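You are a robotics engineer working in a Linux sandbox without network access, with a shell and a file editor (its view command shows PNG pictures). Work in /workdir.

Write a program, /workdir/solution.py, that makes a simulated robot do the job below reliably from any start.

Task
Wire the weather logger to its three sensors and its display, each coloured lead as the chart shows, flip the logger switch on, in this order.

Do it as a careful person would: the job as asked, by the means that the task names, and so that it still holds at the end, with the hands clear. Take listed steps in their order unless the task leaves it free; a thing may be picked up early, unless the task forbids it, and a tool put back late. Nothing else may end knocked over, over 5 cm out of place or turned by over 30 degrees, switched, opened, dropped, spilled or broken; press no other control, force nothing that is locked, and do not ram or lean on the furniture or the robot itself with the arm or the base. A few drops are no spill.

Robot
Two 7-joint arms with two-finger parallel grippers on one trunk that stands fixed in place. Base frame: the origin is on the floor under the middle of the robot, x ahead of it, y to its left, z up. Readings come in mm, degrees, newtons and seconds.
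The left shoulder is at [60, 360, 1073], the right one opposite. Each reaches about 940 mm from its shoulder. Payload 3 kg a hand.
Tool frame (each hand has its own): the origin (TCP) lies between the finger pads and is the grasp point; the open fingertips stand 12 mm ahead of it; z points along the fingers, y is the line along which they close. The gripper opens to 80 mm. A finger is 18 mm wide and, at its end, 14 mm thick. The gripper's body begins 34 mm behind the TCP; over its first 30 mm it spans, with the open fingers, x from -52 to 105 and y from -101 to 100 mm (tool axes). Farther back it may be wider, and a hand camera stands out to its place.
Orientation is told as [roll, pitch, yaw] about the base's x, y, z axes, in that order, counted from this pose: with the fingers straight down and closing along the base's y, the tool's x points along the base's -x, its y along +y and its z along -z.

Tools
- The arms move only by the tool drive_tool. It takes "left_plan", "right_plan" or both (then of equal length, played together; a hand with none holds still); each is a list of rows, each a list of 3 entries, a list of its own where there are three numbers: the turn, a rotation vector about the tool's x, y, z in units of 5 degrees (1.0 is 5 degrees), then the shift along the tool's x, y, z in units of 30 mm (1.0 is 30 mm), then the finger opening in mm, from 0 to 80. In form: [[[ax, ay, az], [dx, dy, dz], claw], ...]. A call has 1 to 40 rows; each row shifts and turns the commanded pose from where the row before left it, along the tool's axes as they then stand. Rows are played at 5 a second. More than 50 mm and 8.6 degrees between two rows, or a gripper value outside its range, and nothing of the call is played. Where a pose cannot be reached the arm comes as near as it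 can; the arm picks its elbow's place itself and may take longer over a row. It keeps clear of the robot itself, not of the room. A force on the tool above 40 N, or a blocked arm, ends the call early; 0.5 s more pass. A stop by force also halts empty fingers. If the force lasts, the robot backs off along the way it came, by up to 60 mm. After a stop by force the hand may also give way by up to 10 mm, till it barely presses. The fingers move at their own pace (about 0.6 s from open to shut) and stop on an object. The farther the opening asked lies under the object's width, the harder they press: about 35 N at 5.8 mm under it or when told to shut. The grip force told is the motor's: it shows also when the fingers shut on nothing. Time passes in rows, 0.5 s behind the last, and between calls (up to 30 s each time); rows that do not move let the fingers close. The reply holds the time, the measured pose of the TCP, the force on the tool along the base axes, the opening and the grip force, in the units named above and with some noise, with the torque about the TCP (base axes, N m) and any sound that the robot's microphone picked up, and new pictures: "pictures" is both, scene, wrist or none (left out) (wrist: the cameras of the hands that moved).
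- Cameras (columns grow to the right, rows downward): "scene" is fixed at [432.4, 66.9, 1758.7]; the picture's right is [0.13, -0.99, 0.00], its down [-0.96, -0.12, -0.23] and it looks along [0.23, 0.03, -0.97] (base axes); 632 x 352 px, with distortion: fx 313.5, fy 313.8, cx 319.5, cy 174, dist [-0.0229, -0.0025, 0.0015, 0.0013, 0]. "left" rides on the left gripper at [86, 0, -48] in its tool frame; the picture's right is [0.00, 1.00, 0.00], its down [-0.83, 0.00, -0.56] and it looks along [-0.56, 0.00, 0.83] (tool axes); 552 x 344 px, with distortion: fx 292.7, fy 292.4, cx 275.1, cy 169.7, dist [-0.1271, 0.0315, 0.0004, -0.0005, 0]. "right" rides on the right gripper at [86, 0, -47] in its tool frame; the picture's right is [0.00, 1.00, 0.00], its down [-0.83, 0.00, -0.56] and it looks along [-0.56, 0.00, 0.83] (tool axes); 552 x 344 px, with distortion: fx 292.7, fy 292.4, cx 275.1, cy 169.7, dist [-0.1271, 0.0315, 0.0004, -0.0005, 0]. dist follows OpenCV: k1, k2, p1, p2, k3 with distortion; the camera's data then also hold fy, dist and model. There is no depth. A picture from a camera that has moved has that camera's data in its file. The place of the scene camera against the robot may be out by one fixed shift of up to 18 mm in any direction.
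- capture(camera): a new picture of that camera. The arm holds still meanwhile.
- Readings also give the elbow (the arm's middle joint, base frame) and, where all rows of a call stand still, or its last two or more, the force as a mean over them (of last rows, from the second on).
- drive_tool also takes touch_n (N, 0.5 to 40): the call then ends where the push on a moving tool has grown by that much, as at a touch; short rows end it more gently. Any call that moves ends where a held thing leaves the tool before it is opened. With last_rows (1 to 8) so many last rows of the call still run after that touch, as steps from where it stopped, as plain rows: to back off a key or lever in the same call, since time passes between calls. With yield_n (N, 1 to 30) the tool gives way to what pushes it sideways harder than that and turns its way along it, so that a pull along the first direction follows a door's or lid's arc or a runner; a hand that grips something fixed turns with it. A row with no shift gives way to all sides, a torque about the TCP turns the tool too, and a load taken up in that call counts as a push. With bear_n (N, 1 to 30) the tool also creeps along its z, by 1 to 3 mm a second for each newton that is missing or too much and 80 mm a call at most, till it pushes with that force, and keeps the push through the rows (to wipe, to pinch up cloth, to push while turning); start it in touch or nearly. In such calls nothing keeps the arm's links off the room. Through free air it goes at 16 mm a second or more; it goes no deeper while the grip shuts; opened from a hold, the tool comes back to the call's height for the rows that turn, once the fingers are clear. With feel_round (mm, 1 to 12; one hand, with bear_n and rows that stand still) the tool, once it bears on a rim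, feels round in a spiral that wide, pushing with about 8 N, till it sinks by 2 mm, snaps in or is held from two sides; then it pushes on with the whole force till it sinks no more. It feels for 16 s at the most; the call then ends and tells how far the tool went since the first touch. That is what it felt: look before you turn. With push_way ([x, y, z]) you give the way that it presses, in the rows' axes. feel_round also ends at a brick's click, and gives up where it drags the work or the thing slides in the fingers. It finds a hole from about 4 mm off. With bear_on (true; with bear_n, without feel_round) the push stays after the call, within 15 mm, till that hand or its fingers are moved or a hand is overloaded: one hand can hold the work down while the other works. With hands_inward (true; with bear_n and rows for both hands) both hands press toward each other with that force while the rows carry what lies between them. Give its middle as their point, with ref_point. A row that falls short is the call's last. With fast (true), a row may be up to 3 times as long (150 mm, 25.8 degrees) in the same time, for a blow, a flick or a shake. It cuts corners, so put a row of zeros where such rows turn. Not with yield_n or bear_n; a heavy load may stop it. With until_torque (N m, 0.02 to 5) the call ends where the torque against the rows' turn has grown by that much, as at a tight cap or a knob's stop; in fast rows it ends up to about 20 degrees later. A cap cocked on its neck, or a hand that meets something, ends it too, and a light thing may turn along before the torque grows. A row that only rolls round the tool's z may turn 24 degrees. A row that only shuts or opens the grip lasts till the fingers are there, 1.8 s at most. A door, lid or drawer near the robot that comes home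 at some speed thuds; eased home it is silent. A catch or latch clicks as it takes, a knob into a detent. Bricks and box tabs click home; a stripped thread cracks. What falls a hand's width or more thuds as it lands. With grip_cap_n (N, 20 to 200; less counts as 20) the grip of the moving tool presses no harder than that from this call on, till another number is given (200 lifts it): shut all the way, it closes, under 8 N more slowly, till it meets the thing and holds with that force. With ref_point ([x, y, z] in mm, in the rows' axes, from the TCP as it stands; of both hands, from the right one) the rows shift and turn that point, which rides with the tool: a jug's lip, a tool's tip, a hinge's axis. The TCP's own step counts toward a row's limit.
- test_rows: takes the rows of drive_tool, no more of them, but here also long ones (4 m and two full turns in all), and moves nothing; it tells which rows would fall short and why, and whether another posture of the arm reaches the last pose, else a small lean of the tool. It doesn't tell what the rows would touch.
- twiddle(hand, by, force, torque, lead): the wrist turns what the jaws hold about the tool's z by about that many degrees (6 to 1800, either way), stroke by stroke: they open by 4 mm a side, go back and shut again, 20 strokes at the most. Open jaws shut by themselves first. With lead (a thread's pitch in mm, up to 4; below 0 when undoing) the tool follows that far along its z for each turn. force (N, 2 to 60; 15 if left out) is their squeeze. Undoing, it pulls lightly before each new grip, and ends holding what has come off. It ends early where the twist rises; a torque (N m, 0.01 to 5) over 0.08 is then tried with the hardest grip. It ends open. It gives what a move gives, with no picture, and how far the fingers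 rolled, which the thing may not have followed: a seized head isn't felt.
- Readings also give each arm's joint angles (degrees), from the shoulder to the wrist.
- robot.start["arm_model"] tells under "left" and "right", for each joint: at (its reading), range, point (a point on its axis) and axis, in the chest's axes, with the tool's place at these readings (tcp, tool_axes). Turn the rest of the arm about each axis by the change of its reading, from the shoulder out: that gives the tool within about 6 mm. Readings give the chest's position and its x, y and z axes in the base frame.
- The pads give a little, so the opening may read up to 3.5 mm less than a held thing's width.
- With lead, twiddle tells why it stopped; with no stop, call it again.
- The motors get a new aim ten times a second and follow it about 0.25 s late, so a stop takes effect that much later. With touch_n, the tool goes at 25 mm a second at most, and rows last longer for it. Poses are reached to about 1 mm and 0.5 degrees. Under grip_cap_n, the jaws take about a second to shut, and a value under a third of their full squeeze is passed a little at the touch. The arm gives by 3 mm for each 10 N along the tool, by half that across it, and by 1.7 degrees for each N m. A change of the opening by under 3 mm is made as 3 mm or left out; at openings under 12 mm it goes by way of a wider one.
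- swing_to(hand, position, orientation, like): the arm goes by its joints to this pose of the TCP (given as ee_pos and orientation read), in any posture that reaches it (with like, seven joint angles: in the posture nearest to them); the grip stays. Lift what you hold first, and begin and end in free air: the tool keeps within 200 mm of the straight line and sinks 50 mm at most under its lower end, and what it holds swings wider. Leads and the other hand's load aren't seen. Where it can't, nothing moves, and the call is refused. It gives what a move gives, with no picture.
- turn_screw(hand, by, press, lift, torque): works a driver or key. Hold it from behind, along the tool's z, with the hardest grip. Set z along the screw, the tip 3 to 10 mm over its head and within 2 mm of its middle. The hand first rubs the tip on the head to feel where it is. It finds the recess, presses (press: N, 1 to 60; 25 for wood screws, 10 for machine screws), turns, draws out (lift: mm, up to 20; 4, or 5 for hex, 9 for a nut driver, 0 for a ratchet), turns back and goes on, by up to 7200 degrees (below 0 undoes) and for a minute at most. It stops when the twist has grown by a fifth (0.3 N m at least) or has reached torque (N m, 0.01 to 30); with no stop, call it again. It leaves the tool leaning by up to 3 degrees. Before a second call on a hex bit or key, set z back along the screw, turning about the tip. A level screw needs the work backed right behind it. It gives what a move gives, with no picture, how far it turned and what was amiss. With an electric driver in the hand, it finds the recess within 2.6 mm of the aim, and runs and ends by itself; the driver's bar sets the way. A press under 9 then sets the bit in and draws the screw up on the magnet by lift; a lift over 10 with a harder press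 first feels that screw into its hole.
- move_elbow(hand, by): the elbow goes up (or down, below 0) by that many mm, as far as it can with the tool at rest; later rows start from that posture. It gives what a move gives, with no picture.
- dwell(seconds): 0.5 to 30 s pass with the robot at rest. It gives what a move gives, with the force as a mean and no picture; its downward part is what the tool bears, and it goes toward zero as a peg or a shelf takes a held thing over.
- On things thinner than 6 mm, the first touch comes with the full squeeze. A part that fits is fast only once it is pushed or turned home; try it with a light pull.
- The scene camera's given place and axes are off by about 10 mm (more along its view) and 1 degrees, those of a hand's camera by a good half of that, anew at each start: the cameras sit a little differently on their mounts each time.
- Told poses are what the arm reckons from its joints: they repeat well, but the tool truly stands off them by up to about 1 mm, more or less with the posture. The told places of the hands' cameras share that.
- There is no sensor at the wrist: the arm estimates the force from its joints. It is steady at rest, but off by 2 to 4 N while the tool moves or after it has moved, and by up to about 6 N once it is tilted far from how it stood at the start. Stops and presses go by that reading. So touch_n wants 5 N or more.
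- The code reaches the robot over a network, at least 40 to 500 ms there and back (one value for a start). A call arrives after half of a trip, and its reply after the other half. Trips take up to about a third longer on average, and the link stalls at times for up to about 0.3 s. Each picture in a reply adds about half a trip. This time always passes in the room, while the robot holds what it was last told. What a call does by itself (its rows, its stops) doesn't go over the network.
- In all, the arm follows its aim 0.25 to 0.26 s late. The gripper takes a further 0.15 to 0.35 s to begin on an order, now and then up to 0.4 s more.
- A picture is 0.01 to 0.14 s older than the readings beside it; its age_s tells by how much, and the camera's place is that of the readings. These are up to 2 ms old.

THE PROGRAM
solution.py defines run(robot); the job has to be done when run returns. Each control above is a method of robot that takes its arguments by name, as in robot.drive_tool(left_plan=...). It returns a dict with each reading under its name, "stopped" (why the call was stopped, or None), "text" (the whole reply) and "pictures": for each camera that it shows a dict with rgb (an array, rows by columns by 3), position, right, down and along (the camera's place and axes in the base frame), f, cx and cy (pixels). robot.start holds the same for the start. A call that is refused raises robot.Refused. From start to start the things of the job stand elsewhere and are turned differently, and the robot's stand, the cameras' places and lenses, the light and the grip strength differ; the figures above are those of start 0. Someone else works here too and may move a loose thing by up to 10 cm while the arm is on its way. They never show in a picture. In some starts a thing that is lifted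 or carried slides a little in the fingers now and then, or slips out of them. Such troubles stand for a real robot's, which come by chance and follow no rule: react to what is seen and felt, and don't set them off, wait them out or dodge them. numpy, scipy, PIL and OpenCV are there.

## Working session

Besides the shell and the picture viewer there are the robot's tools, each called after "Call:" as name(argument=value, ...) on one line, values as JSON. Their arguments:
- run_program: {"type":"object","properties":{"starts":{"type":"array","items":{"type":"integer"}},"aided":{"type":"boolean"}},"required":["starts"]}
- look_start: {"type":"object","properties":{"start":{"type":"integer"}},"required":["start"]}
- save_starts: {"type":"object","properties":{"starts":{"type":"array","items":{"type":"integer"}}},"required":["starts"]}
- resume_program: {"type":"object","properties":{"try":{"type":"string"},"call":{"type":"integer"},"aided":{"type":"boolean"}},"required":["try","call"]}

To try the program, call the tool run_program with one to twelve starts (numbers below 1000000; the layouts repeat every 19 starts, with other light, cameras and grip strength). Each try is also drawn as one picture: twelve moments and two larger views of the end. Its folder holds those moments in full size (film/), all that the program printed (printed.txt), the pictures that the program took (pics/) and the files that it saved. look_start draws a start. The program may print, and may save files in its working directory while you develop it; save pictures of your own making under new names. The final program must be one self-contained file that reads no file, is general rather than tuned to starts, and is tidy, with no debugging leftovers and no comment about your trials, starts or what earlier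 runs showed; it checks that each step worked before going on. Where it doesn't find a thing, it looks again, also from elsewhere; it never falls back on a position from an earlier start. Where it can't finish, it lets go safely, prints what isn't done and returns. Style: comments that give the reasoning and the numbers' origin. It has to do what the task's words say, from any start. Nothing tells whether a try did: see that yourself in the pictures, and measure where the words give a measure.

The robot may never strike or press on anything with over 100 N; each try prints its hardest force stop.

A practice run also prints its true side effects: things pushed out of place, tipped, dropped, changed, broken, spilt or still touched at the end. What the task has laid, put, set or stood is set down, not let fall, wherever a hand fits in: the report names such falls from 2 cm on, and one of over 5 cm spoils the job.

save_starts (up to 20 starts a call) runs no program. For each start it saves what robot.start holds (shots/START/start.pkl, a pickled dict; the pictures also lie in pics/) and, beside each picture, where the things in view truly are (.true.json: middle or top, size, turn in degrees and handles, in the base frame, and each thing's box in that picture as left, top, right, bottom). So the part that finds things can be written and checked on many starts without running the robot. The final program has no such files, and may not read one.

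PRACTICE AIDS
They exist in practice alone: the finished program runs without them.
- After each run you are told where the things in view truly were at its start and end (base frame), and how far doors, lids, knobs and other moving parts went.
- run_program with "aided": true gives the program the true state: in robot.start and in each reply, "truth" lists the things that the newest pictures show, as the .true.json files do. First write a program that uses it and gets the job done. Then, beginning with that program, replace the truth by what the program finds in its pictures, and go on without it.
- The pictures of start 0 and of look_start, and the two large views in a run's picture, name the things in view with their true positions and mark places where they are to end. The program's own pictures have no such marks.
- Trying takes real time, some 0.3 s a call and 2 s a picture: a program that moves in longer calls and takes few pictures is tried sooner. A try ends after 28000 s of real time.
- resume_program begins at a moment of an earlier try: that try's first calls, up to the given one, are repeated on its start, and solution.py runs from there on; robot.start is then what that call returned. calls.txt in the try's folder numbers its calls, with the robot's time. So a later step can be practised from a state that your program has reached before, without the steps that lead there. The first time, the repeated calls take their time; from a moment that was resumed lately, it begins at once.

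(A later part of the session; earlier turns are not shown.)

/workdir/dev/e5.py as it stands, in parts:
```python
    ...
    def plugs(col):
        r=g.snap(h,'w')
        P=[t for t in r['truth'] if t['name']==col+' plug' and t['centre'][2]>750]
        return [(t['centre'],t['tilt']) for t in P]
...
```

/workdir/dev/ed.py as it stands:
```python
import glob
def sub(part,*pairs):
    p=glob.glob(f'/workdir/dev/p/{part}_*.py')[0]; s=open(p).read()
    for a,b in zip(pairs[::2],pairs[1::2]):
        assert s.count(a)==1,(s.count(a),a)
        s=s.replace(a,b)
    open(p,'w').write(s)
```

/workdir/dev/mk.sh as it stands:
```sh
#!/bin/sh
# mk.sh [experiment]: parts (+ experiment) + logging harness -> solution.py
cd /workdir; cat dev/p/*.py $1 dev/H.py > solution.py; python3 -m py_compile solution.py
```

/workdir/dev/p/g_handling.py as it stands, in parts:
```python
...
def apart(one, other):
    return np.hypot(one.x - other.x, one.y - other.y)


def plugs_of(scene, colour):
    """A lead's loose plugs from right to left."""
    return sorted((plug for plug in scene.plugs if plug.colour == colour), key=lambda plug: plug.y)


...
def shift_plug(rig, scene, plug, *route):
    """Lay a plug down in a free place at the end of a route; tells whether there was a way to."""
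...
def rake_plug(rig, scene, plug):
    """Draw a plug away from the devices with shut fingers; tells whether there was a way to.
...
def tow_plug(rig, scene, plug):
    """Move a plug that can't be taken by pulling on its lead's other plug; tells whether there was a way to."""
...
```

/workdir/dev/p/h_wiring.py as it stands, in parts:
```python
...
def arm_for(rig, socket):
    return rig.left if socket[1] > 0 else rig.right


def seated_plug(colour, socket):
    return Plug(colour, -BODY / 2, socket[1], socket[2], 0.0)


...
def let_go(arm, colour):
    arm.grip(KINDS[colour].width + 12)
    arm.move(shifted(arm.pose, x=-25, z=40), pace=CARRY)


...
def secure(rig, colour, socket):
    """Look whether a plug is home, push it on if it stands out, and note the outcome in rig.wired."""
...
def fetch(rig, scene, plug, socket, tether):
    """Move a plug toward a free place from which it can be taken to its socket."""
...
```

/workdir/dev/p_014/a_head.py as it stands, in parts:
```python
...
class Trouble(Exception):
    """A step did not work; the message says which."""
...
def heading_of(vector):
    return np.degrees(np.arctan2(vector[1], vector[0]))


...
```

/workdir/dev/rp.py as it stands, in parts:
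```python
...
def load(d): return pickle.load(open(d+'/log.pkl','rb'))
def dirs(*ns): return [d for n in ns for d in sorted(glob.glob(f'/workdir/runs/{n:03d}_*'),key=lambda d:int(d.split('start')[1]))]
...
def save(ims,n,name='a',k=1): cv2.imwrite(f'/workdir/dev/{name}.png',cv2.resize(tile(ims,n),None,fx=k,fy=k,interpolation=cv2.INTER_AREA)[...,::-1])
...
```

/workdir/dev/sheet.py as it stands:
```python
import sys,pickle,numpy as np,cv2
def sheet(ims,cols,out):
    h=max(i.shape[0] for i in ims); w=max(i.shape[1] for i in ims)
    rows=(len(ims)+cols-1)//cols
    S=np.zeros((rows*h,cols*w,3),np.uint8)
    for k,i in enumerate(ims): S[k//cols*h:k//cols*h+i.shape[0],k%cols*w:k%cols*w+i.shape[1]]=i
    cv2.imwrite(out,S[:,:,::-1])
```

```bash
cd /workdir && cat dev/p/h_wiring.py dev/p/i_main.py; cat dev/H.py dev/F.py; cat dev/kin.py
```

```text
# ---------------------------------------------------------------- plugging in

CORRIDOR_X = -270.0     # the loops of wired leads reach 200 mm from the devices
# Offsets (left, up) at which a socket is tried. It catches a plug from 1 mm off, and the fingers
# centre a plug sideways but let it tip, so height comes first.
TRIES = [(0, 0), (0, 1.2), (0, -1.2), (1.1, 0), (-1.1, 0), (0, 2.5), (0, -2.5), (2.3, 0), (-2.3, 0)]
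FEEL_N, PUSH_N = 8.0, 28.0      # a plug slides in with about 4 N, and snaps home with up to 25 N
HOME_GAP = 2.5                  # seated plugs measure up to 1.8 mm; the catch begins 3 to 4 mm out


def arm_for(rig, socket):
    return rig.left if socket[1] > 0 else rig.right


def seated_plug(colour, socket):
    return Plug(colour, -BODY / 2, socket[1], socket[2], 0.0)


def sight_sockets(rig, wiring):
    """Measure each socket from where its arm will stand to plug it, which cancels that arm's error."""
    sockets = [(place, KINDS[colour].hole) for colour, places in wiring.items() for place in places]
    for arm in rig.arms:
        own = sorted((s for s in sockets if arm_for(rig, s[0]) is arm), key=lambda socket: abs(socket[0][1]))
        travel(arm, [(FREE_X, own[0][0][1], 110, 0, 0)], 50)
        for place, hole in own:
            for x, z in ((-55, 60), (-70, 70), (-60, 50)):
                arm.move((x, place[1], z, 32, 0), pace=CARRY)
                seen = find_socket(arm.look(), place, hole, 4.0)
                if seen is not None:
                    place[:] = seen
                    break
            else:
                raise Trouble('a socket does not show where the chart has it')
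        rest(arm)


def press_in(arm, depth):
    """Push a plug on from its socket's mouth; tells whether it snapped home.

    One that has tipped in the fingers wedges, and comes free as its tail is lifted or lowered under the push.
    The arm gives by 1 mm for each 3 N, so 6 mm make a firm push that doesn't end the move.
    """
    snaps = arm.rig.snaps
    for up in (0, 2, 2, -6):
        arm.push(*(shifted(arm.pose, x=x, z=z) for x, z in ((6, 0), (6, up), (depth + 6, up))), force=PUSH_N)
        if arm.rig.snaps > snaps:
            return True
    return False


def push_home(arm, colour, mouth):
    """Feel a held plug into its socket and push it home. At the mouth pose its nose meets the face."""
    snaps = arm.rig.snaps
    for left, up in TRIES:
        before = shifted(mouth, -4, left, up)
        if not arm.move(before, touch_n=GUARD_N):       # the plug has slid forward in the fingers
            break
        arm.settle(before)
        check_held(arm, colour)
        arm.move(shifted(arm.pose, x=10), pace=1.0, touch_n=FEEL_N)
        if arm.pose[0] - mouth[0] > 1.2:
            check_held(arm, colour)
            if arm.rig.snaps > snaps or press_in(arm, KINDS[colour].nose):
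                return
            break
        arm.move(shifted(arm.pose, x=before[0] - arm.pose[0]), pace=SLOW)
    raise Trouble(f'the {colour} plug did not go into its socket')


def let_go(arm, colour):
    arm.grip(KINDS[colour].width + 12)
    arm.move(shifted(arm.pose, x=-25, z=40), pace=CARRY)


def plug_in(rig, scene, plug, socket, tethered):
    """Take a plug to its socket; tells whether there was a way to."""
    kind = KINDS[plug.colour]
    y, level = socket[1], socket[2] - kind.height / 2
    route = [Stop(plug.x, plug.y, plug.heading), Stop(plug.x, plug.y, plug.heading, level, True)]
    if not tethered and plug.y > y + 250:       # round the loops of the wired leads
        route.append(Stop(CORRIDOR_X, y + 200, -90, level, True))
    route += [Stop(CORRIDOR_X + 50, y, 0, level, True), Stop(-80, y, 0, level), Stop(-BODY / 2, y, 0, level)]
    choice = choose_grasp([arm_for(rig, socket)], scene, plug, WIRING_GRASPS, route)
    if choice:
        arm, grasp, _ = choice
        *way, home = hand_way(grasp, route)
        mouth = shifted(home, x=-kind.nose, z=pick(plug, *choice))
        carry(arm, plug.colour, [*way, shifted(mouth, x=-15)])
        push_home(arm, plug.colour, mouth)
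        let_go(arm, plug.colour)
    return bool(choice)


def standing_out(view, colour, socket):
    """The gap between a plug's body and its device; infinite where the socket holds no such plug.

    Along the plug's top its colour ends where its body does. The logger is blue too, but only
    half as strongly as the blue plug.
    """
    xs = np.arange(-24, 8, 0.25)
    top, beside = (view.sample(socket + grid(xs, ys, [KINDS[colour].height / 2]))
                   for ys in (np.linspace(-4, 4, 9), [-14, -13, 13, 14]))
    strength, around = ((colour_mask(rgb, colour) * np.nan_to_num(np.ptp(rgb, axis=-1))) for rgb in (top, beside))
    body = xs < -16     # covered by the body as long as the nose is in the socket at all
    level = 0.6 * np.median(strength[body])
    if (strength[body] > level).mean() < 0.75 or np.median(around[body]) >= level:
        return np.inf
    ends = xs[(strength.mean(1) < level) & ~body]
    return -ends[0] if len(ends) else np.inf


def look_for_gap(arm, colour, socket):
    """How far a plug stands out; it is looked at from more places unless it shows to be home."""
    gap = np.inf
    for x, z in ((-75, 125), (-85, 115), (-80, 135)):
        if gap >= HOME_GAP:
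            travel(arm, [(x, socket[1], z, 5, 0)], KINDS[colour].width + 12)
            gap = min(gap, standing_out(arm.look(), colour, socket))
    return gap


def secure(rig, colour, socket):
    """Look whether a plug is home, push it on if it stands out, and note the outcome in rig.wired."""
    arm, plug, kind = arm_for(rig, socket), seated_plug(colour, socket), KINDS[colour]
    rig.wired.discard(plug)
    gap = look_for_gap(arm, colour, socket)
    if HOME_GAP <= gap < kind.nose + 2:
        pose, = hand_way(WIRING_GRASPS[0], [Stop(plug.x - gap, plug.y, 0, plug.z - kind.height / 2)])
        if not arm.move(shifted(pose, x=-15, z=25), pose, touch_n=GUARD_N):
            raise Trouble(f'no room for the fingers at the {colour} plug')
        arm.settle(pose)
        arm.grip(0)
        check_held(arm, colour)
        if not press_in(arm, kind.nose + 2):
            raise Trouble(f'the {colour} plug sticks, and has to come out again')
        let_go(arm, colour)
        gap = look_for_gap(arm, colour, socket)
    if gap < HOME_GAP:
        rig.wired.add(plug)


def fetch(rig, scene, plug, socket, tether):
    """Move a plug toward a free place from which it can be taken to its socket."""
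    if tether is None:
        round_the_loops = [Stop(CORRIDOR_X, plug.y - 60, -90)] * bool(plug.y > ROW_END and plug.x > FREE_X - 50)
        routes = [[*round_the_loops, Stop(CORRIDOR_X, socket[1] + left, -50)] for left in (90, 20)]
    else:
        routes = [[Stop(CORRIDOR_X, tether[1] + left, heading)] for left, heading in ((160, 95), (100, 60))]
    # A plug that is hemmed in gets free when its nearest neighbours, or it, are towed away.
    # Failing that, the lead's other plug may go first.
    near = [other for other in scene.plugs if other.colour != plug.colour and apart(other, plug) < 60]
    twins = [other for other in plugs_of(scene, plug.colour) if other != plug]
    if not (any(shift_plug(rig, scene, plug, *route) for route in routes)
            or any(tow_plug(rig, scene, other) for other in [*near, plug])
            or any(shift_plug(rig, scene, twin, *route) for twin, route in product(twins, routes))
            or rake_plug(rig, scene, plug)):
        rig.failed.clear()
        raise Trouble(f'no way to take the {plug.colour} plug')


def wire_lead(rig, colour, sockets):
    """Plug in both ends of a lead: the right plug first and to the right, so that it doesn't cross itself."""
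    for _ in range(14):
        filled = [socket for socket in sockets if seated_plug(colour, socket) in rig.wired]
        empty = [socket for socket in sockets if seated_plug(colour, socket) not in rig.wired]
        if not empty:
            return
        socket = min(empty, key=lambda socket: socket[1])
        with attempt(rig):
            scene = survey(rig, {colour: len(empty)})
            plugs = plugs_of(scene, colour)
            if len(plugs) < len(empty) and check_sockets(rig, {colour: empty}):
                continue        # a plug had stayed in its socket as it slipped from the fingers
            if not plugs:
                raise Trouble(f'no loose {colour} plug shows')
            if plug_in(rig, scene, plugs[0], socket, bool(filled)):
                secure(rig, colour, socket)
            else:
                fetch(rig, scene, plugs[0], socket, filled[0] if filled else None)
    raise Trouble(f'the {colour} lead could not be wired')


def check_sockets(rig, wiring):
    """Secure the plugs of these sockets one after the other; gives how many are home."""
    pairs = sorted(((colour, socket) for colour in wiring for socket in wiring[colour]), key=lambda p: abs(p[1][1]))
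    for arm in rig.arms:
        own = [pair for pair in pairs if arm_for(rig, pair[1]) is arm]
        if own:
            travel(arm, [(FREE_X, own[0][1][1], 150, 0, 0)], arm.claw)
            for colour, socket in own:
                secure(rig, colour, socket)
            rest(arm)
    return sum(seated_plug(*pair) in rig.wired for pair in pairs)


def wire_all(rig, wiring):
    """Wire the sensors and then the display, and look at all plugs again once the last is in."""
    *sensors, display = wiring
    # From right to left, each lead is laid over the wired ones or beside them, never under them.
    order = [*sorted(sensors, key=lambda colour: wiring[colour][0, 1]), display]
    for _ in range(3):
        for colour in order:
            wire_lead(rig, colour, wiring[colour])
        with attempt(rig):
            if check_sockets(rig, wiring) == 2 * len(wiring):
                return
    raise Trouble('not all plugs stay in their sockets')


# ---------------------------------------------------------------- the switch, and the whole job

def knob_travel(rig):
    """How far the knob has slid toward ON."""
    for arm, y in ((rig.right, KNOB_OFF[1] - KNOB_TRAVEL / 2), (rig.left, KNOB_OFF[1])):
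        travel(arm, [(-80, y, ABOVE_ALL, 10, 0)], OPEN)
        lid = KNOB_OFF + grid(np.arange(-25, 25, 0.5), np.arange(-45, 25, 0.5), [0])
        knob = blobs(colour_mask(arm.look().sample(lid), 'knob'), 500)
        rest(arm)
        if knob:
            return KNOB_OFF[1] - lid[knob[0]][:, 1].mean()
    raise Trouble('the switch does not show')


def push_knob(rig):
    """Push the knob to the right with the side of the shut fingers, the hand standing across the row."""
    x, y, _ = KNOB_OFF
    for arm, heading in ((rig.left, -90), (rig.right, 90), (rig.right, -90)):
        # Half the knob, half a finger and 6 mm of air to its left; the fingertips 4 mm over the lid.
        start = np.array([x, y + 8 + 9 + 6, BOX_TOP + 4 + 12, 0, heading])
        end = shifted(start, y=-6 - KNOB_TRAVEL - 4)        # the arm gives by up to 4 mm
        way = way_in(arm, [shifted(start, z=40), start, end], 0)
        if way and clearance([start, end], 0) > 3:
            travel(arm, way, 0)
            if not arm.move(start, touch_n=GUARD_N):
                raise Trouble('the hand touched something at the switch')
            arm.push(end, force=32)                         # a switch takes up to 25 N
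            arm.move(shifted(arm.pose, y=10), shifted(arm.pose, y=10, z=40), pace=CARRY)
            return
    raise Trouble('the switch is out of reach')


def switch_on(rig):
    for _ in range(5):
        with attempt(rig):
            if knob_travel(rig) > KNOB_TRAVEL - 2.5:
                return
            push_knob(rig)
    raise Trouble('the switch did not go to ON')


def run(robot):
    rig = Rig(robot)
    try:
        find_logger(rig)
        wiring = read_chart(rig)
        calibrate(rig, wiring)
        for arm in rig.arms:
            rest(arm)
        sight_sockets(rig, wiring)
        clear_front(rig)
        wire_all(rig, wiring)
        switch_on(rig)
        print('Done: all eight plugs are home and the logger is on.')
    except (Trouble, robot.Refused) as trouble:
        # Plugs are handled only within attempts, which end with the hands empty.
        print(f'Not done: {trouble}. {len(rig.wired)} of 8 plugs are home, and the logger is not on.')


# ======== dev harness
import pickle as _pk, time as _tm
class _Log:
    def __init__(s, robot):
        s._r = robot; s.start = robot.start; s.Refused = robot.Refused; s.log = [('start', {}, s._slim(robot.start), '')]; s.ev = []
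    def _slim(s, r):
        r = dict(r); r.pop('arm_model', None); return r
    def __getattr__(s, name):
        def f(**kw):
            import sys
            fr = sys._getframe(1); st = []
            while fr and fr.f_code.co_name != 'run':
                if fr.f_code.co_name[0] not in '<_': st.append(fr.f_code.co_name)
                fr = fr.f_back
            r = getattr(s._r, name)(**kw); s.log.append((name, kw, s._slim(r), '/'.join(st[::-1]))); return r
        return f
def _plain(x):
    if isinstance(x, Arm): return x.side
    if isinstance(x, Scene): return ('scene', _plain(x.plugs))
    if isinstance(x, (list, tuple)): return [_plain(y) for y in x]
    if isinstance(x, dict): return {k: _plain(v) for k, v in x.items()}
    if isinstance(x, np.ndarray): return x.round(2).tolist() if x.size < 50 else '..'
    if isinstance(x, (float, np.floating)): return round(float(x), 2)
    if isinstance(x, (bool, np.bool_)): return bool(x)
    if isinstance(x, (str, int, type(None))): return x
    return '.'
def _trace(name):
    g = globals()[name]
    def _f(*a, **k):
        global _RIG
        if isinstance(a[0], Rig): _RIG = a[0]
        e = [name, len(LOG.log), _plain(a), None, None]; LOG.ev.append(e)
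        try:
            r = g(*a, **k); e[3] = _plain(r); return r
        except Exception as x:
            e[3] = 'EXC ' + str(x); raise
        finally: e[4] = len(LOG.log)
    globals()[name] = _f
for _n in 'find_logger survey choose_grasp measure pick shift_plug rake_plug push_home plug_in fetch switch_on standing_out knob_travel tow_plug pull_apart'.split():
    if _n in globals(): _trace(_n)
_run = run
def run(robot):
    global LOG
    LOG = _Log(robot); t0 = _tm.time()
    try: _run(LOG)
    finally:
        _pk.dump(LOG.log, open('log.pkl', 'wb'))
        _pk.dump((LOG.ev, _RIG.frame, [(a.mount, a.tint) for a in _RIG.arms]), open('ev.pkl', 'wb'))


# ======== dev fault injection
_carry, _push, _run0 = carry, push_home, run
_budget = [6]
def _drop(arm, colour, what):
    _budget[0] -= 1
    print('INJECT', what, colour, np.int32(arm.pose).tolist(), 'call', len(LOG.log))
    arm.grip(arm.opening + 8); arm.move(shifted(arm.pose, x=-3, z=22)); arm.grip(0); check_held(arm, colour)
def carry(arm, colour, way, **o):
    if _budget[0] and RNG.random() < (0.08 if o else 0.22):
        k = RNG.integers(2, len(way)) if len(way) > 2 else 1
        _carry(arm, colour, [*way[:k], way[k - 1] + RNG.random() * (way[k] - way[k - 1])], **o)
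        _drop(arm, colour, 'carry')
    _carry(arm, colour, way, **o)
def push_home(arm, colour, mouth):
    r = RNG.random()
    if _budget[0] and r < 0.2:
        arm.move(shifted(mouth, -4)); _drop(arm, colour, 'mouth')
    if _budget[0] and r < 0.35:
        b = shifted(mouth, -4); arm.move(b); arm.settle(b); arm.move(shifted(arm.pose, x=10), pace=1.0, touch_n=FEEL_N)
        if r < 0.28: arm.move(shifted(arm.pose, x=KINDS[colour].nose / 3), pace=1.0, touch_n=12)
        _drop(arm, colour, 'half in')
    _push(arm, colour, mouth)
def run(robot):
    global RNG
    RNG = np.random.default_rng(int(robot.start['pictures']['scene']['rgb'].sum()))
    _run0(robot)
from rp import *
ST=pickle.load(open('/workdir/shots/0/start.pkl','rb')); CH=np.array(ST['chest position'])
def rot(a,t):
    K=np.array([[0,-a[2],a[1]],[a[2],0,-a[0]],[-a[1],a[0],0]]); return np.eye(3)+np.sin(t)*K+(1-np.cos(t))*K@K
def fk(side,q):
    m=ST['arm_model'][side]; T=np.eye(4); P=[];A=[]
    for p,a,at,v in zip(np.array(m['point'])+CH,np.array(m['axis']),m['at'],q):
        a=a/np.linalg.norm(a); P.append(apply(T,p)); A.append(T[:3,:3]@a); R=rot(a,np.radians(v-at)); T=T@transform(R,p-R@p)
    return T@transform(np.array(m['tool_axes']).T,np.array(m['tcp'])+CH),np.array(P),np.array(A)
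def ik(side,q,T):
    lo,hi=np.array(ST['arm_model'][side]['range']).T; q=np.array(q,float)
    for _ in range(40):
        M,P,A=fk(side,q); e=np.r_[(T[:3,3]-M[:3,3])/1000,Rotation.from_matrix(T[:3,:3]@M[:3,:3].T).as_rotvec()*.3]
        if np.linalg.norm(e)<2e-4: break
        J=np.r_[np.cross(A,M[:3,3]-P).T/1000,A.T*.3]
        for _ in range(2):
            d=J.T@np.linalg.solve(J@J.T+1e-4*np.eye(6),e); bad=((q<=lo)&(d<0))|((q>=hi)&(d>0)); J[:,bad]=0
        q=np.clip(q+np.degrees(d)*min(1,.15/np.abs(d).max()),lo,hi)
    return q,np.linalg.norm(e)*1000
def follow(side,q,frame,poses):
    out=[]
    for a,b in zip(poses,poses[1:]):
        w=0
        for p in steps([np.array(a,float),b],25): q,e=ik(side,q,frame@tool_matrix(p)); w=max(w,e)
        out.append((q,w))
    return out
if __name__=='__main__':
    log,ev,rig=restore(D(10,3)); prev=None
    for i in range(123,156):
        n,kw,r,st=log[i]
        if 'left_plan' in kw and n=='drive_tool' or n=='swing_to':
            rig.reply=r; p=rig.left.pose; q=r['left_joint angles']
            if prev and n!='swing_to' and np.abs(p-prev[0]).max()>10:
                way=[prev[0],raised(prev[0]),raised(p),p] if 'go_over' in st else [prev[0],p]
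                print(i,np.int32(q),np.int32(follow('left',prev[1],rig.frame,way)[-1][0]))
            prev=p,q
```

```bash
cd /workdir/dev && cat rp.py | head -40; cat > j6.py <<'E'
from rp import *
import glob,sys
rows=[]
for run in (11,13,14,15,16):
  for d in sorted(glob.glob(f'/workdir/*/{run:03d}*/**/log.pkl',recursive=True)):
    log=pickle.load(open(d,'rb'))
    for i,(n,kw,r,st) in enumerate(log):
        if n!='drive_tool': continue
        for side,s in (('left',1),('right',-1)):
            if side+'_plan' in kw and ('pick' in st or 'put_down' in st) and 'grip' in st:
                p=np.array(r[side+'_ee_pos']); o=r[side+'_orientation']; q=r[side+'_joint angles']
                v=p[:2]-[60,360*s]; rr=np.linalg.norm(v); az=heading_of(v); rl=-o[1]*np.cos(np.radians(o[2]-az))
                rows.append((rr,rl,q[5],q[2],p[2],s))
rows=np.array(rows); np.save('j6.npy',rows); print(len(rows))
import matplotlib; matplotlib.use('Agg')
import matplotlib.pyplot as plt
plt.figure(figsize=(9,6)); plt.scatter(rows[:,0],rows[:,1],c=rows[:,2],cmap='jet',vmin=-35,vmax=35); plt.colorbar(); x=np.linspace(0,33,5); plt.plot(300+8*x,x); plt.savefig('a.png')
E
python3 j6.py; ls /workdir
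```

```text
"""offline helpers: load solution parts + logs"""
import glob,pickle,sys,numpy as np,cv2
from sheet import sheet
exec(''.join(open(f).read() for f in sorted(glob.glob('/workdir/dev/p/*.py'))))
class Fake:
    Refused=Exception
    def __init__(s,log): s.log=log; s.start=log[0][2]; s.i=0
    def __getattr__(s,name):
        def f(**kw):
            s.i+=1
            while s.log[s.i][0]!=name: s.i+=1
            return s.log[s.i][2]
        return f
def load(d): return pickle.load(open(d+'/log.pkl','rb'))
def dirs(*ns): return [d for n in ns for d in sorted(glob.glob(f'/workdir/runs/{n:03d}_*'),key=lambda d:int(d.split('start')[1]))]
def views(log,rig,tag=''):
    out=[]
    for i,(n,kw,r,st) in enumerate(log):
        if 'left_ee_pos' in r: rig.reply=r
        if n=='capture' and tag in st and kw['camera']!='scene':
            v=View(getattr(rig,kw['camera']),r['pictures'][kw['camera']]); v.truth=r.get('truth'); v.i=i; v.st=st; out.append(v)
    return out
def true_frame(d):
    import json
    s=int(d.split('start')[1])%19
    sw=[t for t in json.load(open(f'/workdir/shots/{s}/pics/000_scene.true.json'))['things'] if 'switch' in t['name']][0]['centre']
    return transform(np.eye(3),[sw[0]-27,sw[1]+42.5,730])
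def up(v): return np.ascontiguousarray(np.clip(v.rgb,0,255).astype(np.uint8)[::-1,::-1])
TPlug=namedtuple('TPlug','colour x y z heading pitch')
def true_plugs(truth,frame):
    out=[]
    for t in truth or []:
        if t['name'].endswith('plug'):
            c=t['name'].split()[0]; h=wrapped(t['yaw']+90); p=apply(np.linalg.inv(frame),t['centre']); p[:2]+=(5-KINDS[c].nose/2)*direction(h)
            out.append(TPlug(c,*p,h,t.get('tilt',0)-90))
    return out
def perr(p,T):
    T=[t for t in T if t.colour==p.colour]
    if not T: return np.full(4,np.nan)
    t=min(T,key=lambda t:np.hypot(t.x-p.x,t.y-p.y)); d=np.array([p.x-t.x,p.y-t.y])
593
__pycache__
dev
pics
runs
shots
solution.py
start0Traceback (most recent call last):
  File "/workdir/dev/j6.py", line 15, in <module>
    import matplotlib; matplotlib.use('Agg')
    ^^^^^^^^^^^^^^^^^
ModuleNotFoundError: No module named 'matplotlib'
```

```bash
cd /workdir/dev && python3 -c "
import numpy as np
R=np.load('j6.npy')
R=R[R[:,1]>8]
m=R[:,0]-(300+8*R[:,1])
for r,mm in sorted(zip(R.tolist(),m),key=lambda t:t[1])[:45]: print(np.int32(r).tolist(),int(mm))
print(len(R))
R=np.load('j6.npy'); R=R[R[:,1]<=8]; print(np.int32(R[np.argsort(R[:,2])[:6]]))
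"; python3 - <<'E'
import json
for s in range(19):
    sw=[t for t in json.load(open(f'/workdir/shots/{s}/pics/000_scene.true.json'))['things'] if 'switch' in t['name']][0]['centre']
    print(s,round(sw[0]-27),round(sw[1]+42.5),end=' | ')
E
```

```text
[374, 31, 38, -54, 745, 1] -179
[384, 28, 24, 52, 749, 1] -146
[434, 31, 34, -53, 745, 1] -120
[441, 31, 32, -54, 745, 1] -112
[449, 31, 31, -47, 745, -1] -105
[476, 31, 27, -53, 747, 1] -76
[482, 31, 27, -46, 745, -1] -71
[479, 30, -33, -22, 777, 1] -66
[356, 8, 30, 4, 746, 1] -8
[528, 28, -25, -13, 746, -1] 1
[558, 26, -18, -18, 746, 1] 43
[560, 26, -16, -45, 745, 1] 47
[474, 14, 40, -28, 748, 1] 60
[606, 29, 9, 10, 749, 1] 70
[449, 9, 8, 46, 747, -1] 75
[448, 8, 8, 46, 745, -1] 76
[455, 9, 8, 45, 746, -1] 81
[593, 25, -8, -42, 745, -1] 88
[476, 10, 40, -24, 746, 1] 96
[496, 10, 40, -23, 746, 1] 111
[521, 13, 21, 18, 745, -1] 115
[525, 13, 5, 44, 746, -1] 116
[522, 13, 6, 44, 746, -1] 117
[523, 13, 5, 44, 748, -1] 117
[518, 12, 6, 44, 745, -1] 119
[529, 13, 5, 44, 745, -1] 120
[530, 13, 5, 44, 745, -1] 121
[529, 13, 6, 44, 747, -1] 121
[532, 13, 7, 44, 746, -1] 123
[534, 13, 5, 44, 745, -1] 123
[533, 13, 6, 44, 746, -1] 123
[531, 13, 6, 44, 745, -1] 124
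[533, 13, 5, 44, 746, -1] 124
[534, 13, 6, 44, 745, -1] 125
[533, 13, 6, 44, 747, -1] 126
[533, 13, 6, 44, 745, -1] 126
[520, 9, 26, 9, 747, 1] 140
[520, 9, 24, 13, 745, 1] 141
[573, 14, 8, 42, 745, -1] 154
[634, 21, 24, -7, 747, 1] 160
[581, 13, 15, 30, 747, -1] 171
[601, 16, 9, 42, 745, -1] 172
[602, 16, 10, 43, 745, -1] 173
[602, 16, 9, 42, 745, -1] 173
[602, 16, 10, 43, 745, -1] 174
68
[[257   0 -17  36 744   1]
 [298   0  -8  -5 743   1]
 [332   0  -3   5 742   1]
 [354   0   0   0 743   1]
 [359   0   0   1 743   1]
 [354   0   0   0 745   1]]
0 700 82 | 1 650 32 | 2 650 32 | 3 650 32 | 4 750 -18 | 5 650 -68 | 6 650 -68 | 7 750 82 | 8 650 32 | 9 650 82 | 10 650 32 | 11 650 32 | 12 650 32 | 13 650 32 | 14 650 -68 | 15 650 32 | 16 650 -68 | 17 650 32 | 18 650 32 | 
```

```bash
cd /workdir/dev && cat > j6.py <<'E'
from rp import *
for d in dirs(11,13,14,15,16):
    log=load(d)
    for i,(n,kw,r,st) in enumerate(log):
        if n!='drive_tool': continue
        for side,s in (('left',1),('right',-1)):
            if side+'_plan' in kw and ('pick' in st or 'put_down' in st) and 'grip' in st:
                p=np.array(r[side+'_ee_pos']); o=r[side+'_orientation']; q=r[side+'_joint angles']
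                v=p[:2]-[60,360*s]; rr=np.linalg.norm(v); az=heading_of(v); rl=-o[1]*np.cos(np.radians(o[2]-az))
                if rl>10 and rr<320+8*rl: print(d[-14:],i,side,np.int32(p).tolist(),np.int32(o).tolist(),int(rr),int(rl),np.int32(q).tolist(),st[-40:])
E
python3 j6.py
```

```text
uns/011_start5 489 right [421, -92, 745] [0, -32, 43] 449 31 [96, 43, -47, 141, 143, 31, -119] wire_lead/plug_in/pick/grip/drive
ns/014_start65 235 right [415, -33, 745] [0, -31, 44] 482 31 [102, 46, -46, 134, 140, 27, -109] re_all/wire_lead/plug_in/pick/grip/drive
ns/014_start75 284 left [420, 116, 745] [0, -31, -36] 434 31 [106, 50, -53, 144, 144, 34, -106] re_all/wire_lead/plug_in/pick/grip/drive
ns/014_start75 515 left [379, 146, 749] [0, -30, -50] 384 28 [-47, 51, 52, 148, -149, 24, 86] ead/fetch/shift_plug/put_down/grip/drive
ns/014_start75 531 left [371, 151, 745] [0, -31, -39] 374 31 [109, 46, -54, 153, 150, 38, -115] re_all/wire_lead/plug_in/pick/grip/drive
ns/014_start75 555 left [402, 81, 745] [0, -32, -32] 441 31 [116, 57, -54, 142, 144, 32, -90] re_all/wire_lead/plug_in/pick/grip/drive
ns/016_start91 237 right [528, -115, 746] [0, -31, 0] 528 28 [52, 41, -13, 137, 31, -25, 12] ll/wire_lead/attempt/put_down/grip/drive
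ns/016_start97 440 left [530, 264, 777] [0, -31, 0] 479 30 [37, 34, -22, 151, -1, -33, 23] ll/wire_lead/attempt/put_down/grip/drive
ns/016_start97 459 left [527, 268, 747] [0, -32, -2] 476 31 [83, 56, -53, 136, 140, 27, -87] re_all/wire_lead/plug_in/pick/grip/drive
```

```bash
cd /workdir/dev && cat > e.py <<'E'
from ed import sub
sub('h', '''        let_go(arm, plug.colour)
    return bool(choice)
''', '''        let_go(arm, plug.colour)
        secure(rig, plug.colour, socket)
    return bool(choice)
''',
'''    """Move a plug toward a free place from which it can be taken to its socket."""
    if tether is None:
''', '''    """Move a plug toward a free place from which it can be plugged in; tells whether there was a way to."""
    if tether is None:
        # So near its shoulder, the plugging hand can lean only across the line from there.
        heading = -110 if arm_for(rig, socket) is rig.left else -50
''',
'socket[1] + left, -50)] for left', 'socket[1] + left, heading)] for left',
'''    # A plug that is hemmed in gets free when its nearest neighbours, or it, are towed away.
    # Failing that, the lead's other plug may go first.
    near = [other for other in scene.plugs if other.colour != plug.colour and apart(other, plug) < 60]
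    twins = [other for other in plugs_of(scene, plug.colour) if other != plug]
    if not (any(shift_plug(rig, scene, plug, *route) for route in routes)
            or any(tow_plug(rig, scene, other) for other in [*near, plug])
            or any(shift_plug(rig, scene, twin, *route) for twin, route in product(twins, routes))
            or rake_plug(rig, scene, plug)):
        rig.failed.clear()
        raise Trouble(f'no way to take the {plug.colour} plug')
''', '''    routes = [route for route in routes if apart(route[-1], plug) > 20 or abs(route[-1].heading - plug.heading) > 20]
    # A plug that is hemmed in gets free when its nearest neighbours, or it, are towed away.
    near = [other for other in scene.plugs if other.colour != plug.colour and apart(other, plug) < 60]
    return (any(shift_plug(rig, scene, plug, *route) for route in routes)
            or any(tow_plug(rig, scene, other) for other in [*near, plug]))
''',
'''            if plug_in(rig, scene, plugs[0], socket, bool(filled)):
                secure(rig, colour, socket)
            else:
                fetch(rig, scene, plugs[0], socket, filled[0] if filled else None)
''', '''            if not (any(step(rig, scene, plug, socket, tether) for plug in plugs for step in (plug_in, fetch))
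                    or rake_plug(rig, scene, plugs[0])):
                rig.failed.clear()
                raise Trouble(f'no way to take the {colour} plug')
''',
'''        filled = [socket for socket in sockets if seated_plug(colour, socket) in rig.wired]
''', '''        tether = next((socket for socket in sockets if seated_plug(colour, socket) in rig.wired), None)
''',
'''def plug_in(rig, scene, plug, socket, tethered):
    """Take a plug to its socket; tells whether there was a way to."""
''', '''def plug_in(rig, scene, plug, socket, tether):
    """Take a plug to its socket; tells whether there was a way to. tether is the socket of its wired twin."""
''',
'if not tethered and plug.y', 'if tether is None and plug.y')
E
python3 e.py && cd .. && sh dev/mk.sh; awk 'length>120{print FILENAME": "FNR}' dev/p/*.py
```

```text
dev/p/g_handling.py: 392
```

Call:
run_program(starts=[115,127,128,130,131,97,91], aided=true)

```text
start 115: the program ran to its end; ended at 1004 s after 485 calls; force stops 0; side effects: none; picture: runs/019_start115/film.png
truly, at the start (base frame, mm): blue lead middle [433.0, 32.0, 733.0]; blue plug middle [465.0, 233.0, 736.0], turned -9.0 degrees; blue plug middle [402.0, -169.0, 736.0], turned 171.0 degrees; red lead middle [471.0, 57.0, 733.0]; red plug middle [502.0, 259.0, 736.0], turned -9.0 degrees; red plug middle [440.0, -144.0, 736.0], turned 171.0 degrees; yellow lead middle [566.0, 94.0, 733.0]; yellow plug middle [582.0, 297.0, 736.0], turned -5.0 degrees; yellow plug middle [549.0, -108.0, 736.0], turned 175.0 degrees; green lead middle [593.0, 16.0, 733.0]; green plug middle [598.0, 218.0, 735.0], turned -1.0 degrees; green plug middle [588.0, -185.0, 735.0], turned 179.0 degrees; logger switch middle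 [677.0, -10.0, 815.0], slid to 0.0 (shut 0.0, open 22.0)
truly, at the end (base frame, mm): blue lead middle [532.0, 147.0, 753.0]; blue plug middle [638.0, 182.0, 775.0], turned -91.0 degrees; blue plug middle [638.0, 107.0, 775.0], turned -90.0 degrees; red lead middle [534.0, -77.0, 752.0]; red plug middle [639.0, -43.0, 775.0], turned -90.0 degrees; red plug middle [639.0, -118.0, 775.0], turned -90.0 degrees; yellow lead middle [542.0, 156.0, 758.0]; yellow plug middle [638.0, 264.0, 775.0], turned -90.0 degrees; yellow plug middle [638.0, 57.0, 775.0], turned -90.0 degrees; green lead middle [542.0, -104.0, 758.0]; green plug middle [636.0, 7.0, 775.0], turned -90.0 degrees; green plug middle [636.0, -200.0, 775.0], turned -90.0 degrees; logger switch middle [677.0, -32.0, 815.0], slid to 22.0 (shut 0.0, open 22.0)
truly, parts that move: logger switch slides from 0 (shut) to 22 (open) mm: 0 at the start, 0 to 22 on the way, 22 at the end
Done: all eight plugs are home and the logger is on.

start 127: the program ran to its end; ended at 1094 s after 463 calls; force stops 0; side effects: none; picture: runs/019_start127/film.png
truly, at the start (base frame, mm): blue lead middle [433.0, 86.0, 733.0]; blue plug middle [435.0, 289.0, 736.0], turned -1.0 degrees; blue plug middle [431.0, -118.0, 736.0], turned 179.0 degrees; red lead middle [485.0, 8.0, 733.0]; red plug middle [489.0, 212.0, 736.0], turned -1.0 degrees; red plug middle [480.0, -196.0, 736.0], turned 179.0 degrees; yellow lead middle [526.0, 96.0, 733.0]; yellow plug middle [513.0, 299.0, 736.0], turned 3.0 degrees; yellow plug middle [537.0, -107.0, 736.0], turned -177.0 degrees; green lead middle [590.0, 42.0, 733.0]; green plug middle [592.0, 244.0, 735.0], turned 0.0 degrees; green plug middle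 [588.0, -159.0, 735.0], turned 180.0 degrees; logger switch middle [677.0, -10.0, 815.0], slid to 0.0 (shut 0.0, open 22.0)
truly, at the end (base frame, mm): blue lead middle [532.0, 146.0, 752.0]; blue plug middle [638.0, 183.0, 775.0], turned -90.0 degrees; blue plug middle [638.0, 107.0, 775.0], turned -90.0 degrees; red lead middle [534.0, -77.0, 752.0]; red plug middle [639.0, -43.0, 775.0], turned -90.0 degrees; red plug middle [639.0, -118.0, 775.0], turned -90.0 degrees; yellow lead middle [542.0, 155.0, 758.0]; yellow plug middle [638.0, 264.0, 775.0], turned -90.0 degrees; yellow plug middle [638.0, 57.0, 775.0], turned -90.0 degrees; green lead middle [543.0, -104.0, 758.0]; green plug middle [636.0, 7.0, 775.0], turned -90.0 degrees; green plug middle [637.0, -200.0, 775.0], turned -90.0 degrees; logger switch middle [677.0, -32.0, 815.0], slid to 22.0 (shut 0.0, open 22.0)
truly, parts that move: logger switch slides from 0 (shut) to 22 (open) mm: 0 at the start, 0 to 22 on the way, 22 at the end
Done: all eight plugs are home and the logger is on.

start 128: the program ran to its end; ended at 1046 s after 488 calls; force stops 0; side effects: none; picture: runs/019_start128/film.png
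truly, at the start (base frame, mm): blue lead middle [447.0, -69.0, 733.0]; blue plug middle [421.0, 133.0, 736.0], turned 7.0 degrees; blue plug middle [473.0, -271.0, 736.0], turned -173.0 degrees; red lead middle [502.0, -86.0, 733.0]; red plug middle [497.0, 118.0, 736.0], turned 1.0 degrees; red plug middle [506.0, -290.0, 736.0], turned -179.0 degrees; yellow lead middle [548.0, -93.0, 733.0]; yellow plug middle [544.0, 110.0, 736.0], turned 1.0 degrees; yellow plug middle [550.0, -297.0, 736.0], turned -179.0 degrees; green lead middle [596.0, -70.0, 733.0]; green plug middle [595.0, 132.0, 735.0], turned 0.0 degrees; green plug middle [596.0, -271.0, 735.0], turned -180.0 degrees; logger switch middle [677.0, -110.0, 815.0], slid to 0.0 (shut 0.0, open 22.0)
truly, at the end (base frame, mm): blue lead middle [532.0, 46.0, 752.0]; blue plug middle [638.0, 82.0, 775.0], turned -91.0 degrees; blue plug middle [638.0, 7.0, 775.0], turned -90.0 degrees; red lead middle [534.0, -177.0, 752.0]; red plug middle [639.0, -143.0, 775.0], turned -90.0 degrees; red plug middle [639.0, -218.0, 775.0], turned -90.0 degrees; yellow lead middle [542.0, 55.0, 758.0]; yellow plug middle [638.0, 164.0, 775.0], turned -90.0 degrees; yellow plug middle [638.0, -43.0, 775.0], turned -90.0 degrees; green lead middle [543.0, -204.0, 758.0]; green plug middle [637.0, -93.0, 775.0], turned -90.0 degrees; green plug middle [637.0, -300.0, 775.0], turned -90.0 degrees; logger switch middle [677.0, -132.0, 815.0], slid to 22.0 (shut 0.0, open 22.0)
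truly, parts that move: logger switch slides from 0 (shut) to 22 (open) mm: 0 at the start, 0 to 22 on the way, 22 at the end
Done: all eight plugs are home and the logger is on.

start 130: the program ran to its end; ended at 1154 s after 497 calls; force stops 0; side effects: none; picture: runs/019_start130/film.png
truly, at the start (base frame, mm): blue lead middle [457.0, -6.0, 733.0]; blue plug middle [491.0, 195.0, 736.0], turned -10.0 degrees; blue plug middle [423.0, -206.0, 736.0], turned 170.0 degrees; red lead middle [501.0, -101.0, 733.0]; red plug middle [512.0, 102.0, 736.0], turned -3.0 degrees; red plug middle [489.0, -305.0, 736.0], turned 177.0 degrees; yellow lead middle [552.0, -54.0, 733.0]; yellow plug middle [552.0, 150.0, 736.0], turned 0.0 degrees; yellow plug middle [552.0, -257.0, 736.0], turned -180.0 degrees; green lead middle [584.0, -96.0, 733.0]; green plug middle [583.0, 106.0, 735.0], turned 0.0 degrees; green plug middle [585.0, -297.0, 735.0], turned -180.0 degrees; logger switch middle [677.0, -110.0, 815.0], slid to 0.0 (shut 0.0, open 22.0)
truly, at the end (base frame, mm): blue lead middle [532.0, 46.0, 753.0]; blue plug middle [638.0, 82.0, 775.0], turned -90.0 degrees; blue plug middle [638.0, 7.0, 775.0], turned -90.0 degrees; red lead middle [534.0, -177.0, 752.0]; red plug middle [639.0, -143.0, 775.0], turned -90.0 degrees; red plug middle [639.0, -218.0, 775.0], turned -90.0 degrees; yellow lead middle [542.0, 56.0, 758.0]; yellow plug middle [638.0, 164.0, 775.0], turned -90.0 degrees; yellow plug middle [638.0, -43.0, 775.0], turned -90.0 degrees; green lead middle [543.0, -203.0, 758.0]; green plug middle [636.0, -93.0, 775.0], turned -90.0 degrees; green plug middle [637.0, -300.0, 775.0], turned -90.0 degrees;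 logger switch middle [677.0, -132.0, 815.0], slid to 22.0 (shut 0.0, open 22.0)
truly, parts that move: logger switch slides from 0 (shut) to 22 (open) mm: 0 at the start, 0 to 22 on the way, 22 at the end
Done: all eight plugs are home and the logger is on.

start 131: the program ran to its end; ended at 988 s after 489 calls; force stops 0; side effects: none; picture: runs/019_start131/film.png
truly, at the start (base frame, mm): blue lead middle [448.0, 3.0, 733.0]; blue plug middle [478.0, 204.0, 736.0], turned -8.0 degrees; blue plug middle [418.0, -198.0, 736.0], turned 172.0 degrees; red lead middle [501.0, 25.0, 733.0]; red plug middle [515.0, 229.0, 736.0], turned -4.0 degrees; red plug middle [487.0, -178.0, 736.0], turned 176.0 degrees; yellow lead middle [547.0, 70.0, 733.0]; yellow plug middle [547.0, 273.0, 736.0], turned 0.0 degrees; yellow plug middle [546.0, -134.0, 736.0], turned 180.0 degrees; green lead middle [594.0, 80.0, 733.0]; green plug middle [600.0, 282.0, 735.0], turned -2.0 degrees; green plug middle [587.0, -121.0, 735.0], turned 178.0 degrees; logger switch middle [677.0, -10.0, 815.0], slid to 0.0 (shut 0.0, open 22.0)
truly, at the end (base frame, mm): blue lead middle [532.0, 146.0, 753.0]; blue plug middle [638.0, 182.0, 775.0], turned -90.0 degrees; blue plug middle [638.0, 107.0, 775.0], turned -90.0 degrees; red lead middle [534.0, -77.0, 752.0]; red plug middle [639.0, -43.0, 775.0], turned -90.0 degrees; red plug middle [639.0, -118.0, 775.0], turned -90.0 degrees; yellow lead middle [542.0, 155.0, 758.0]; yellow plug middle [638.0, 264.0, 775.0], turned -90.0 degrees; yellow plug middle [638.0, 57.0, 775.0], turned -90.0 degrees; green lead middle [542.0, -103.0, 757.0]; green plug middle [636.0, 7.0, 775.0], turned -90.0 degrees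; green plug middle [636.0, -200.0, 774.0], turned -90.0 degrees; logger switch middle [677.0, -32.0, 815.0], slid to 22.0 (shut 0.0, open 22.0)
truly, parts that move: logger switch slides from 0 (shut) to 22 (open) mm: 0 at the start, 0 to 22 on the way, 22 at the end
Done: all eight plugs are home and the logger is on.

start 97: the program ran to its end; ended at 1169 s after 595 calls; force stops 0; side effects: none; picture: runs/019_start97/film.png
truly, at the start (base frame, mm): blue lead middle [446.0, 10.0, 733.0]; blue plug middle [479.0, 211.0, 736.0], turned -9.0 degrees; blue plug middle [413.0, -191.0, 736.0], turned 171.0 degrees; red lead middle [550.0, 119.0, 733.0]; red plug middle [598.0, 318.0, 736.0], turned -18.0 degrees; red plug middle [504.0, -79.0, 736.0], turned 167.0 degrees; yellow lead middle [601.0, 147.0, 733.0]; yellow plug middle [639.0, 346.0, 736.0], turned -10.0 degrees; yellow plug middle [561.0, -51.0, 736.0], turned 173.0 degrees; green lead middle [595.0, 43.0, 734.0]; green plug middle [587.0, 242.0, 735.0], turned -4.0 degrees; green plug middle [585.0, -157.0, 735.0], turned 171.0 degrees; logger switch middle [677.0, -10.0, 815.0], slid to 0.0 (shut 0.0, open 22.0)
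truly, at the end (base frame, mm): blue lead middle [532.0, 145.0, 752.0]; blue plug middle [638.0, 182.0, 775.0], turned -91.0 degrees; blue plug middle [638.0, 107.0, 775.0], turned -90.0 degrees; red lead middle [533.0, -77.0, 752.0]; red plug middle [639.0, -43.0, 775.0], turned -90.0 degrees; red plug middle [639.0, -118.0, 775.0], turned -90.0 degrees; yellow lead middle [542.0, 158.0, 757.0]; yellow plug middle [638.0, 264.0, 775.0], turned -90.0 degrees; yellow plug middle [638.0, 57.0, 775.0], turned -90.0 degrees; green lead middle [543.0, -103.0, 758.0]; green plug middle [636.0, 7.0, 775.0], turned -90.0 degrees; green plug middle [636.0, -200.0, 775.0], turned -90.0 degrees; logger switch middle [677.0, -32.0, 815.0], slid to 22.0 (shut 0.0, open 22.0)
truly, parts that move: logger switch slides from 0 (shut) to 22 (open) mm: 0 at the start, 0 to 22 on the way, 22 at the end
Setback: the green plug is not held by its sides (opening 0.0 mm)
Done: all eight plugs are home and the logger is on.

start 91: the program ran to its end; ended at 1075 s after 518 calls; force stops 0; side effects: none; picture: runs/019_start91/film.png
truly, at the start (base frame, mm): blue lead middle [450.0, 40.0, 733.0]; blue plug middle [478.0, 242.0, 736.0], turned -8.0 degrees; blue plug middle [423.0, -161.0, 736.0], turned 172.0 degrees; red lead middle [526.0, 92.0, 733.0]; red plug middle [547.0, 295.0, 736.0], turned -6.0 degrees; red plug middle [505.0, -111.0, 736.0], turned 174.0 degrees; yellow lead middle [623.0, 158.0, 734.0]; yellow plug middle [634.0, 361.0, 736.0], turned -5.0 degrees; yellow plug middle [614.0, -45.0, 736.0], turned 177.0 degrees; green lead middle [601.0, 73.0, 733.0]; green plug middle [604.0, 274.0, 735.0], turned -1.0 degrees; green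 plug middle [596.0, -129.0, 735.0], turned 179.0 degrees; logger switch middle [677.0, -10.0, 815.0], slid to 0.0 (shut 0.0, open 22.0)
truly, at the end (base frame, mm): blue lead middle [532.0, 147.0, 752.0]; blue plug middle [638.0, 182.0, 775.0], turned -90.0 degrees; blue plug middle [638.0, 107.0, 775.0], turned -90.0 degrees; red lead middle [534.0, -77.0, 752.0]; red plug middle [639.0, -43.0, 775.0], turned -90.0 degrees; red plug middle [639.0, -118.0, 775.0], turned -90.0 degrees; yellow lead middle [541.0, 161.0, 757.0]; yellow plug middle [638.0, 264.0, 775.0], turned -90.0 degrees; yellow plug middle [638.0, 57.0, 775.0], turned -90.0 degrees; green lead middle [542.0, -104.0, 758.0]; green plug middle [636.0, 7.0, 775.0], turned -90.0 degrees; green plug middle [636.0, -200.0, 775.0], turned -90.0 degrees; logger switch middle [677.0, -32.0, 815.0], slid to 22.0 (shut 0.0, open 22.0)
truly, parts that move: logger switch slides from 0 (shut) to 22 (open) mm: 0 at the start, 0 to 22 on the way, 22 at the end
Setback: the blue plug is not held by its sides (opening 0.0 mm)
Done: all eight plugs are home and the logger is on.
```

```bash
cd /workdir; rm -rf dev/p_019; cp -r dev/p dev/p_019; cd dev && cat ins2.py | head -40; python3 ins2.py 19 | tail -70
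```

```text
"""ins2.py runs: insertion statistics"""
from rp import *
from collections import defaultdict, Counter
from multiprocessing import Pool
def one(d):
    log,ev,rig=restore(d); tf=true_frame(d); R=[]
    for n,i,a,r,j in [e for e in ev if e[0]=='push_home']:
        c=a[1]; mouth=np.array(a[2]); sy=min(PORTS_Y+DEVICES_Y,key=lambda y:abs(y-mouth[1]))
        def tp(k):
            T=[t for t in true_plugs(log[k][2].get('truth'),tf) if t.colour==c and abs(t.y-sy)<20]; return T[0] if T else None
        F=[k for k in range(i,j) if log[k][1].get('touch_n')==8]; P=[k for k in range(i,j) if log[k][1].get('touch_n')==28]
        if not F or not P or not tp(F[0]-1) or not tp(P[-1]) or not tp(F[0]): continue
        sn=[log[k][1].get('touch_n') for k in range(i,j) if 'snap' in str(log[k][2].get('heard'))]
        R.append((d[14:17],c,tp(F[0]-1).pitch,tp(F[0]-1).z-45,tp(F[0]).pitch,tp(P[0]).pitch,len(F),len(P),tuple(sn),tp(P[-1]).x+13>-1.2))
    return R,[(e[2][1],e[3]) for e in ev if e[0]=='standing_out' and not isinstance(e[3],str) and e[3]<2.5]
with Pool(4) as P: X=P.map(one,dirs(*map(int,sys.argv[1:])))
R=[r for x,_ in X for r in x]; G=[g for _,x in X for g in x]
for late in (0,1):
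  for c in KINDS:
    A=np.array([r[2:8] for r in R if r[1]==c and (int(r[0])>=15)==late],float)
    if len(A): print(late,c,len(A),'p0,z0,pfeel,ppush,feels,pushes',A.mean(0),'sd',A.std(0)[:4],'pfeel range',A[:,2].min(),A[:,2].max())
print(Counter((r[8],bool(r[9])) for r in R))
for c in KINDS: print(c,np.percentile([g for k,g in G if k==c],[0,10,50,90,97,100]))
1 blue 14 p0,z0,pfeel,ppush,feels,pushes [ 0.71 -0.07  0.57  0.21  1.    1.  ] sd [1.91 0.46 1.12 0.67] pfeel range 0.0 4.0
1 yellow 14 p0,z0,pfeel,ppush,feels,pushes [ 0.43  0.07 -0.07 -0.14  1.    1.  ] sd [1.12 0.7  0.7  0.52] pfeel range -2.0 1.0
1 red 14 p0,z0,pfeel,ppush,feels,pushes [0.57 0.29 0.57 0.29 1.57 1.07] sd [1.4  0.59 1.5  1.1 ] pfeel range -1.0 5.0
1 green 14 p0,z0,pfeel,ppush,feels,pushes [0.21 0.   0.14 0.14 1.07 1.  ] sd [0.56 0.53 0.74 0.52] pfeel range -1.0 2.0
Counter({((28.0,), True): 56})
blue [-1.   -0.75 -0.    0.58  1.09  1.5 ]
yellow [-0.5  -0.    0.5   1.25  1.25  1.25]
red [-0.5  -0.25  0.62  1.25  1.55  1.75]
green [-1.   -0.75  0.25  0.75  0.75  0.75]
```

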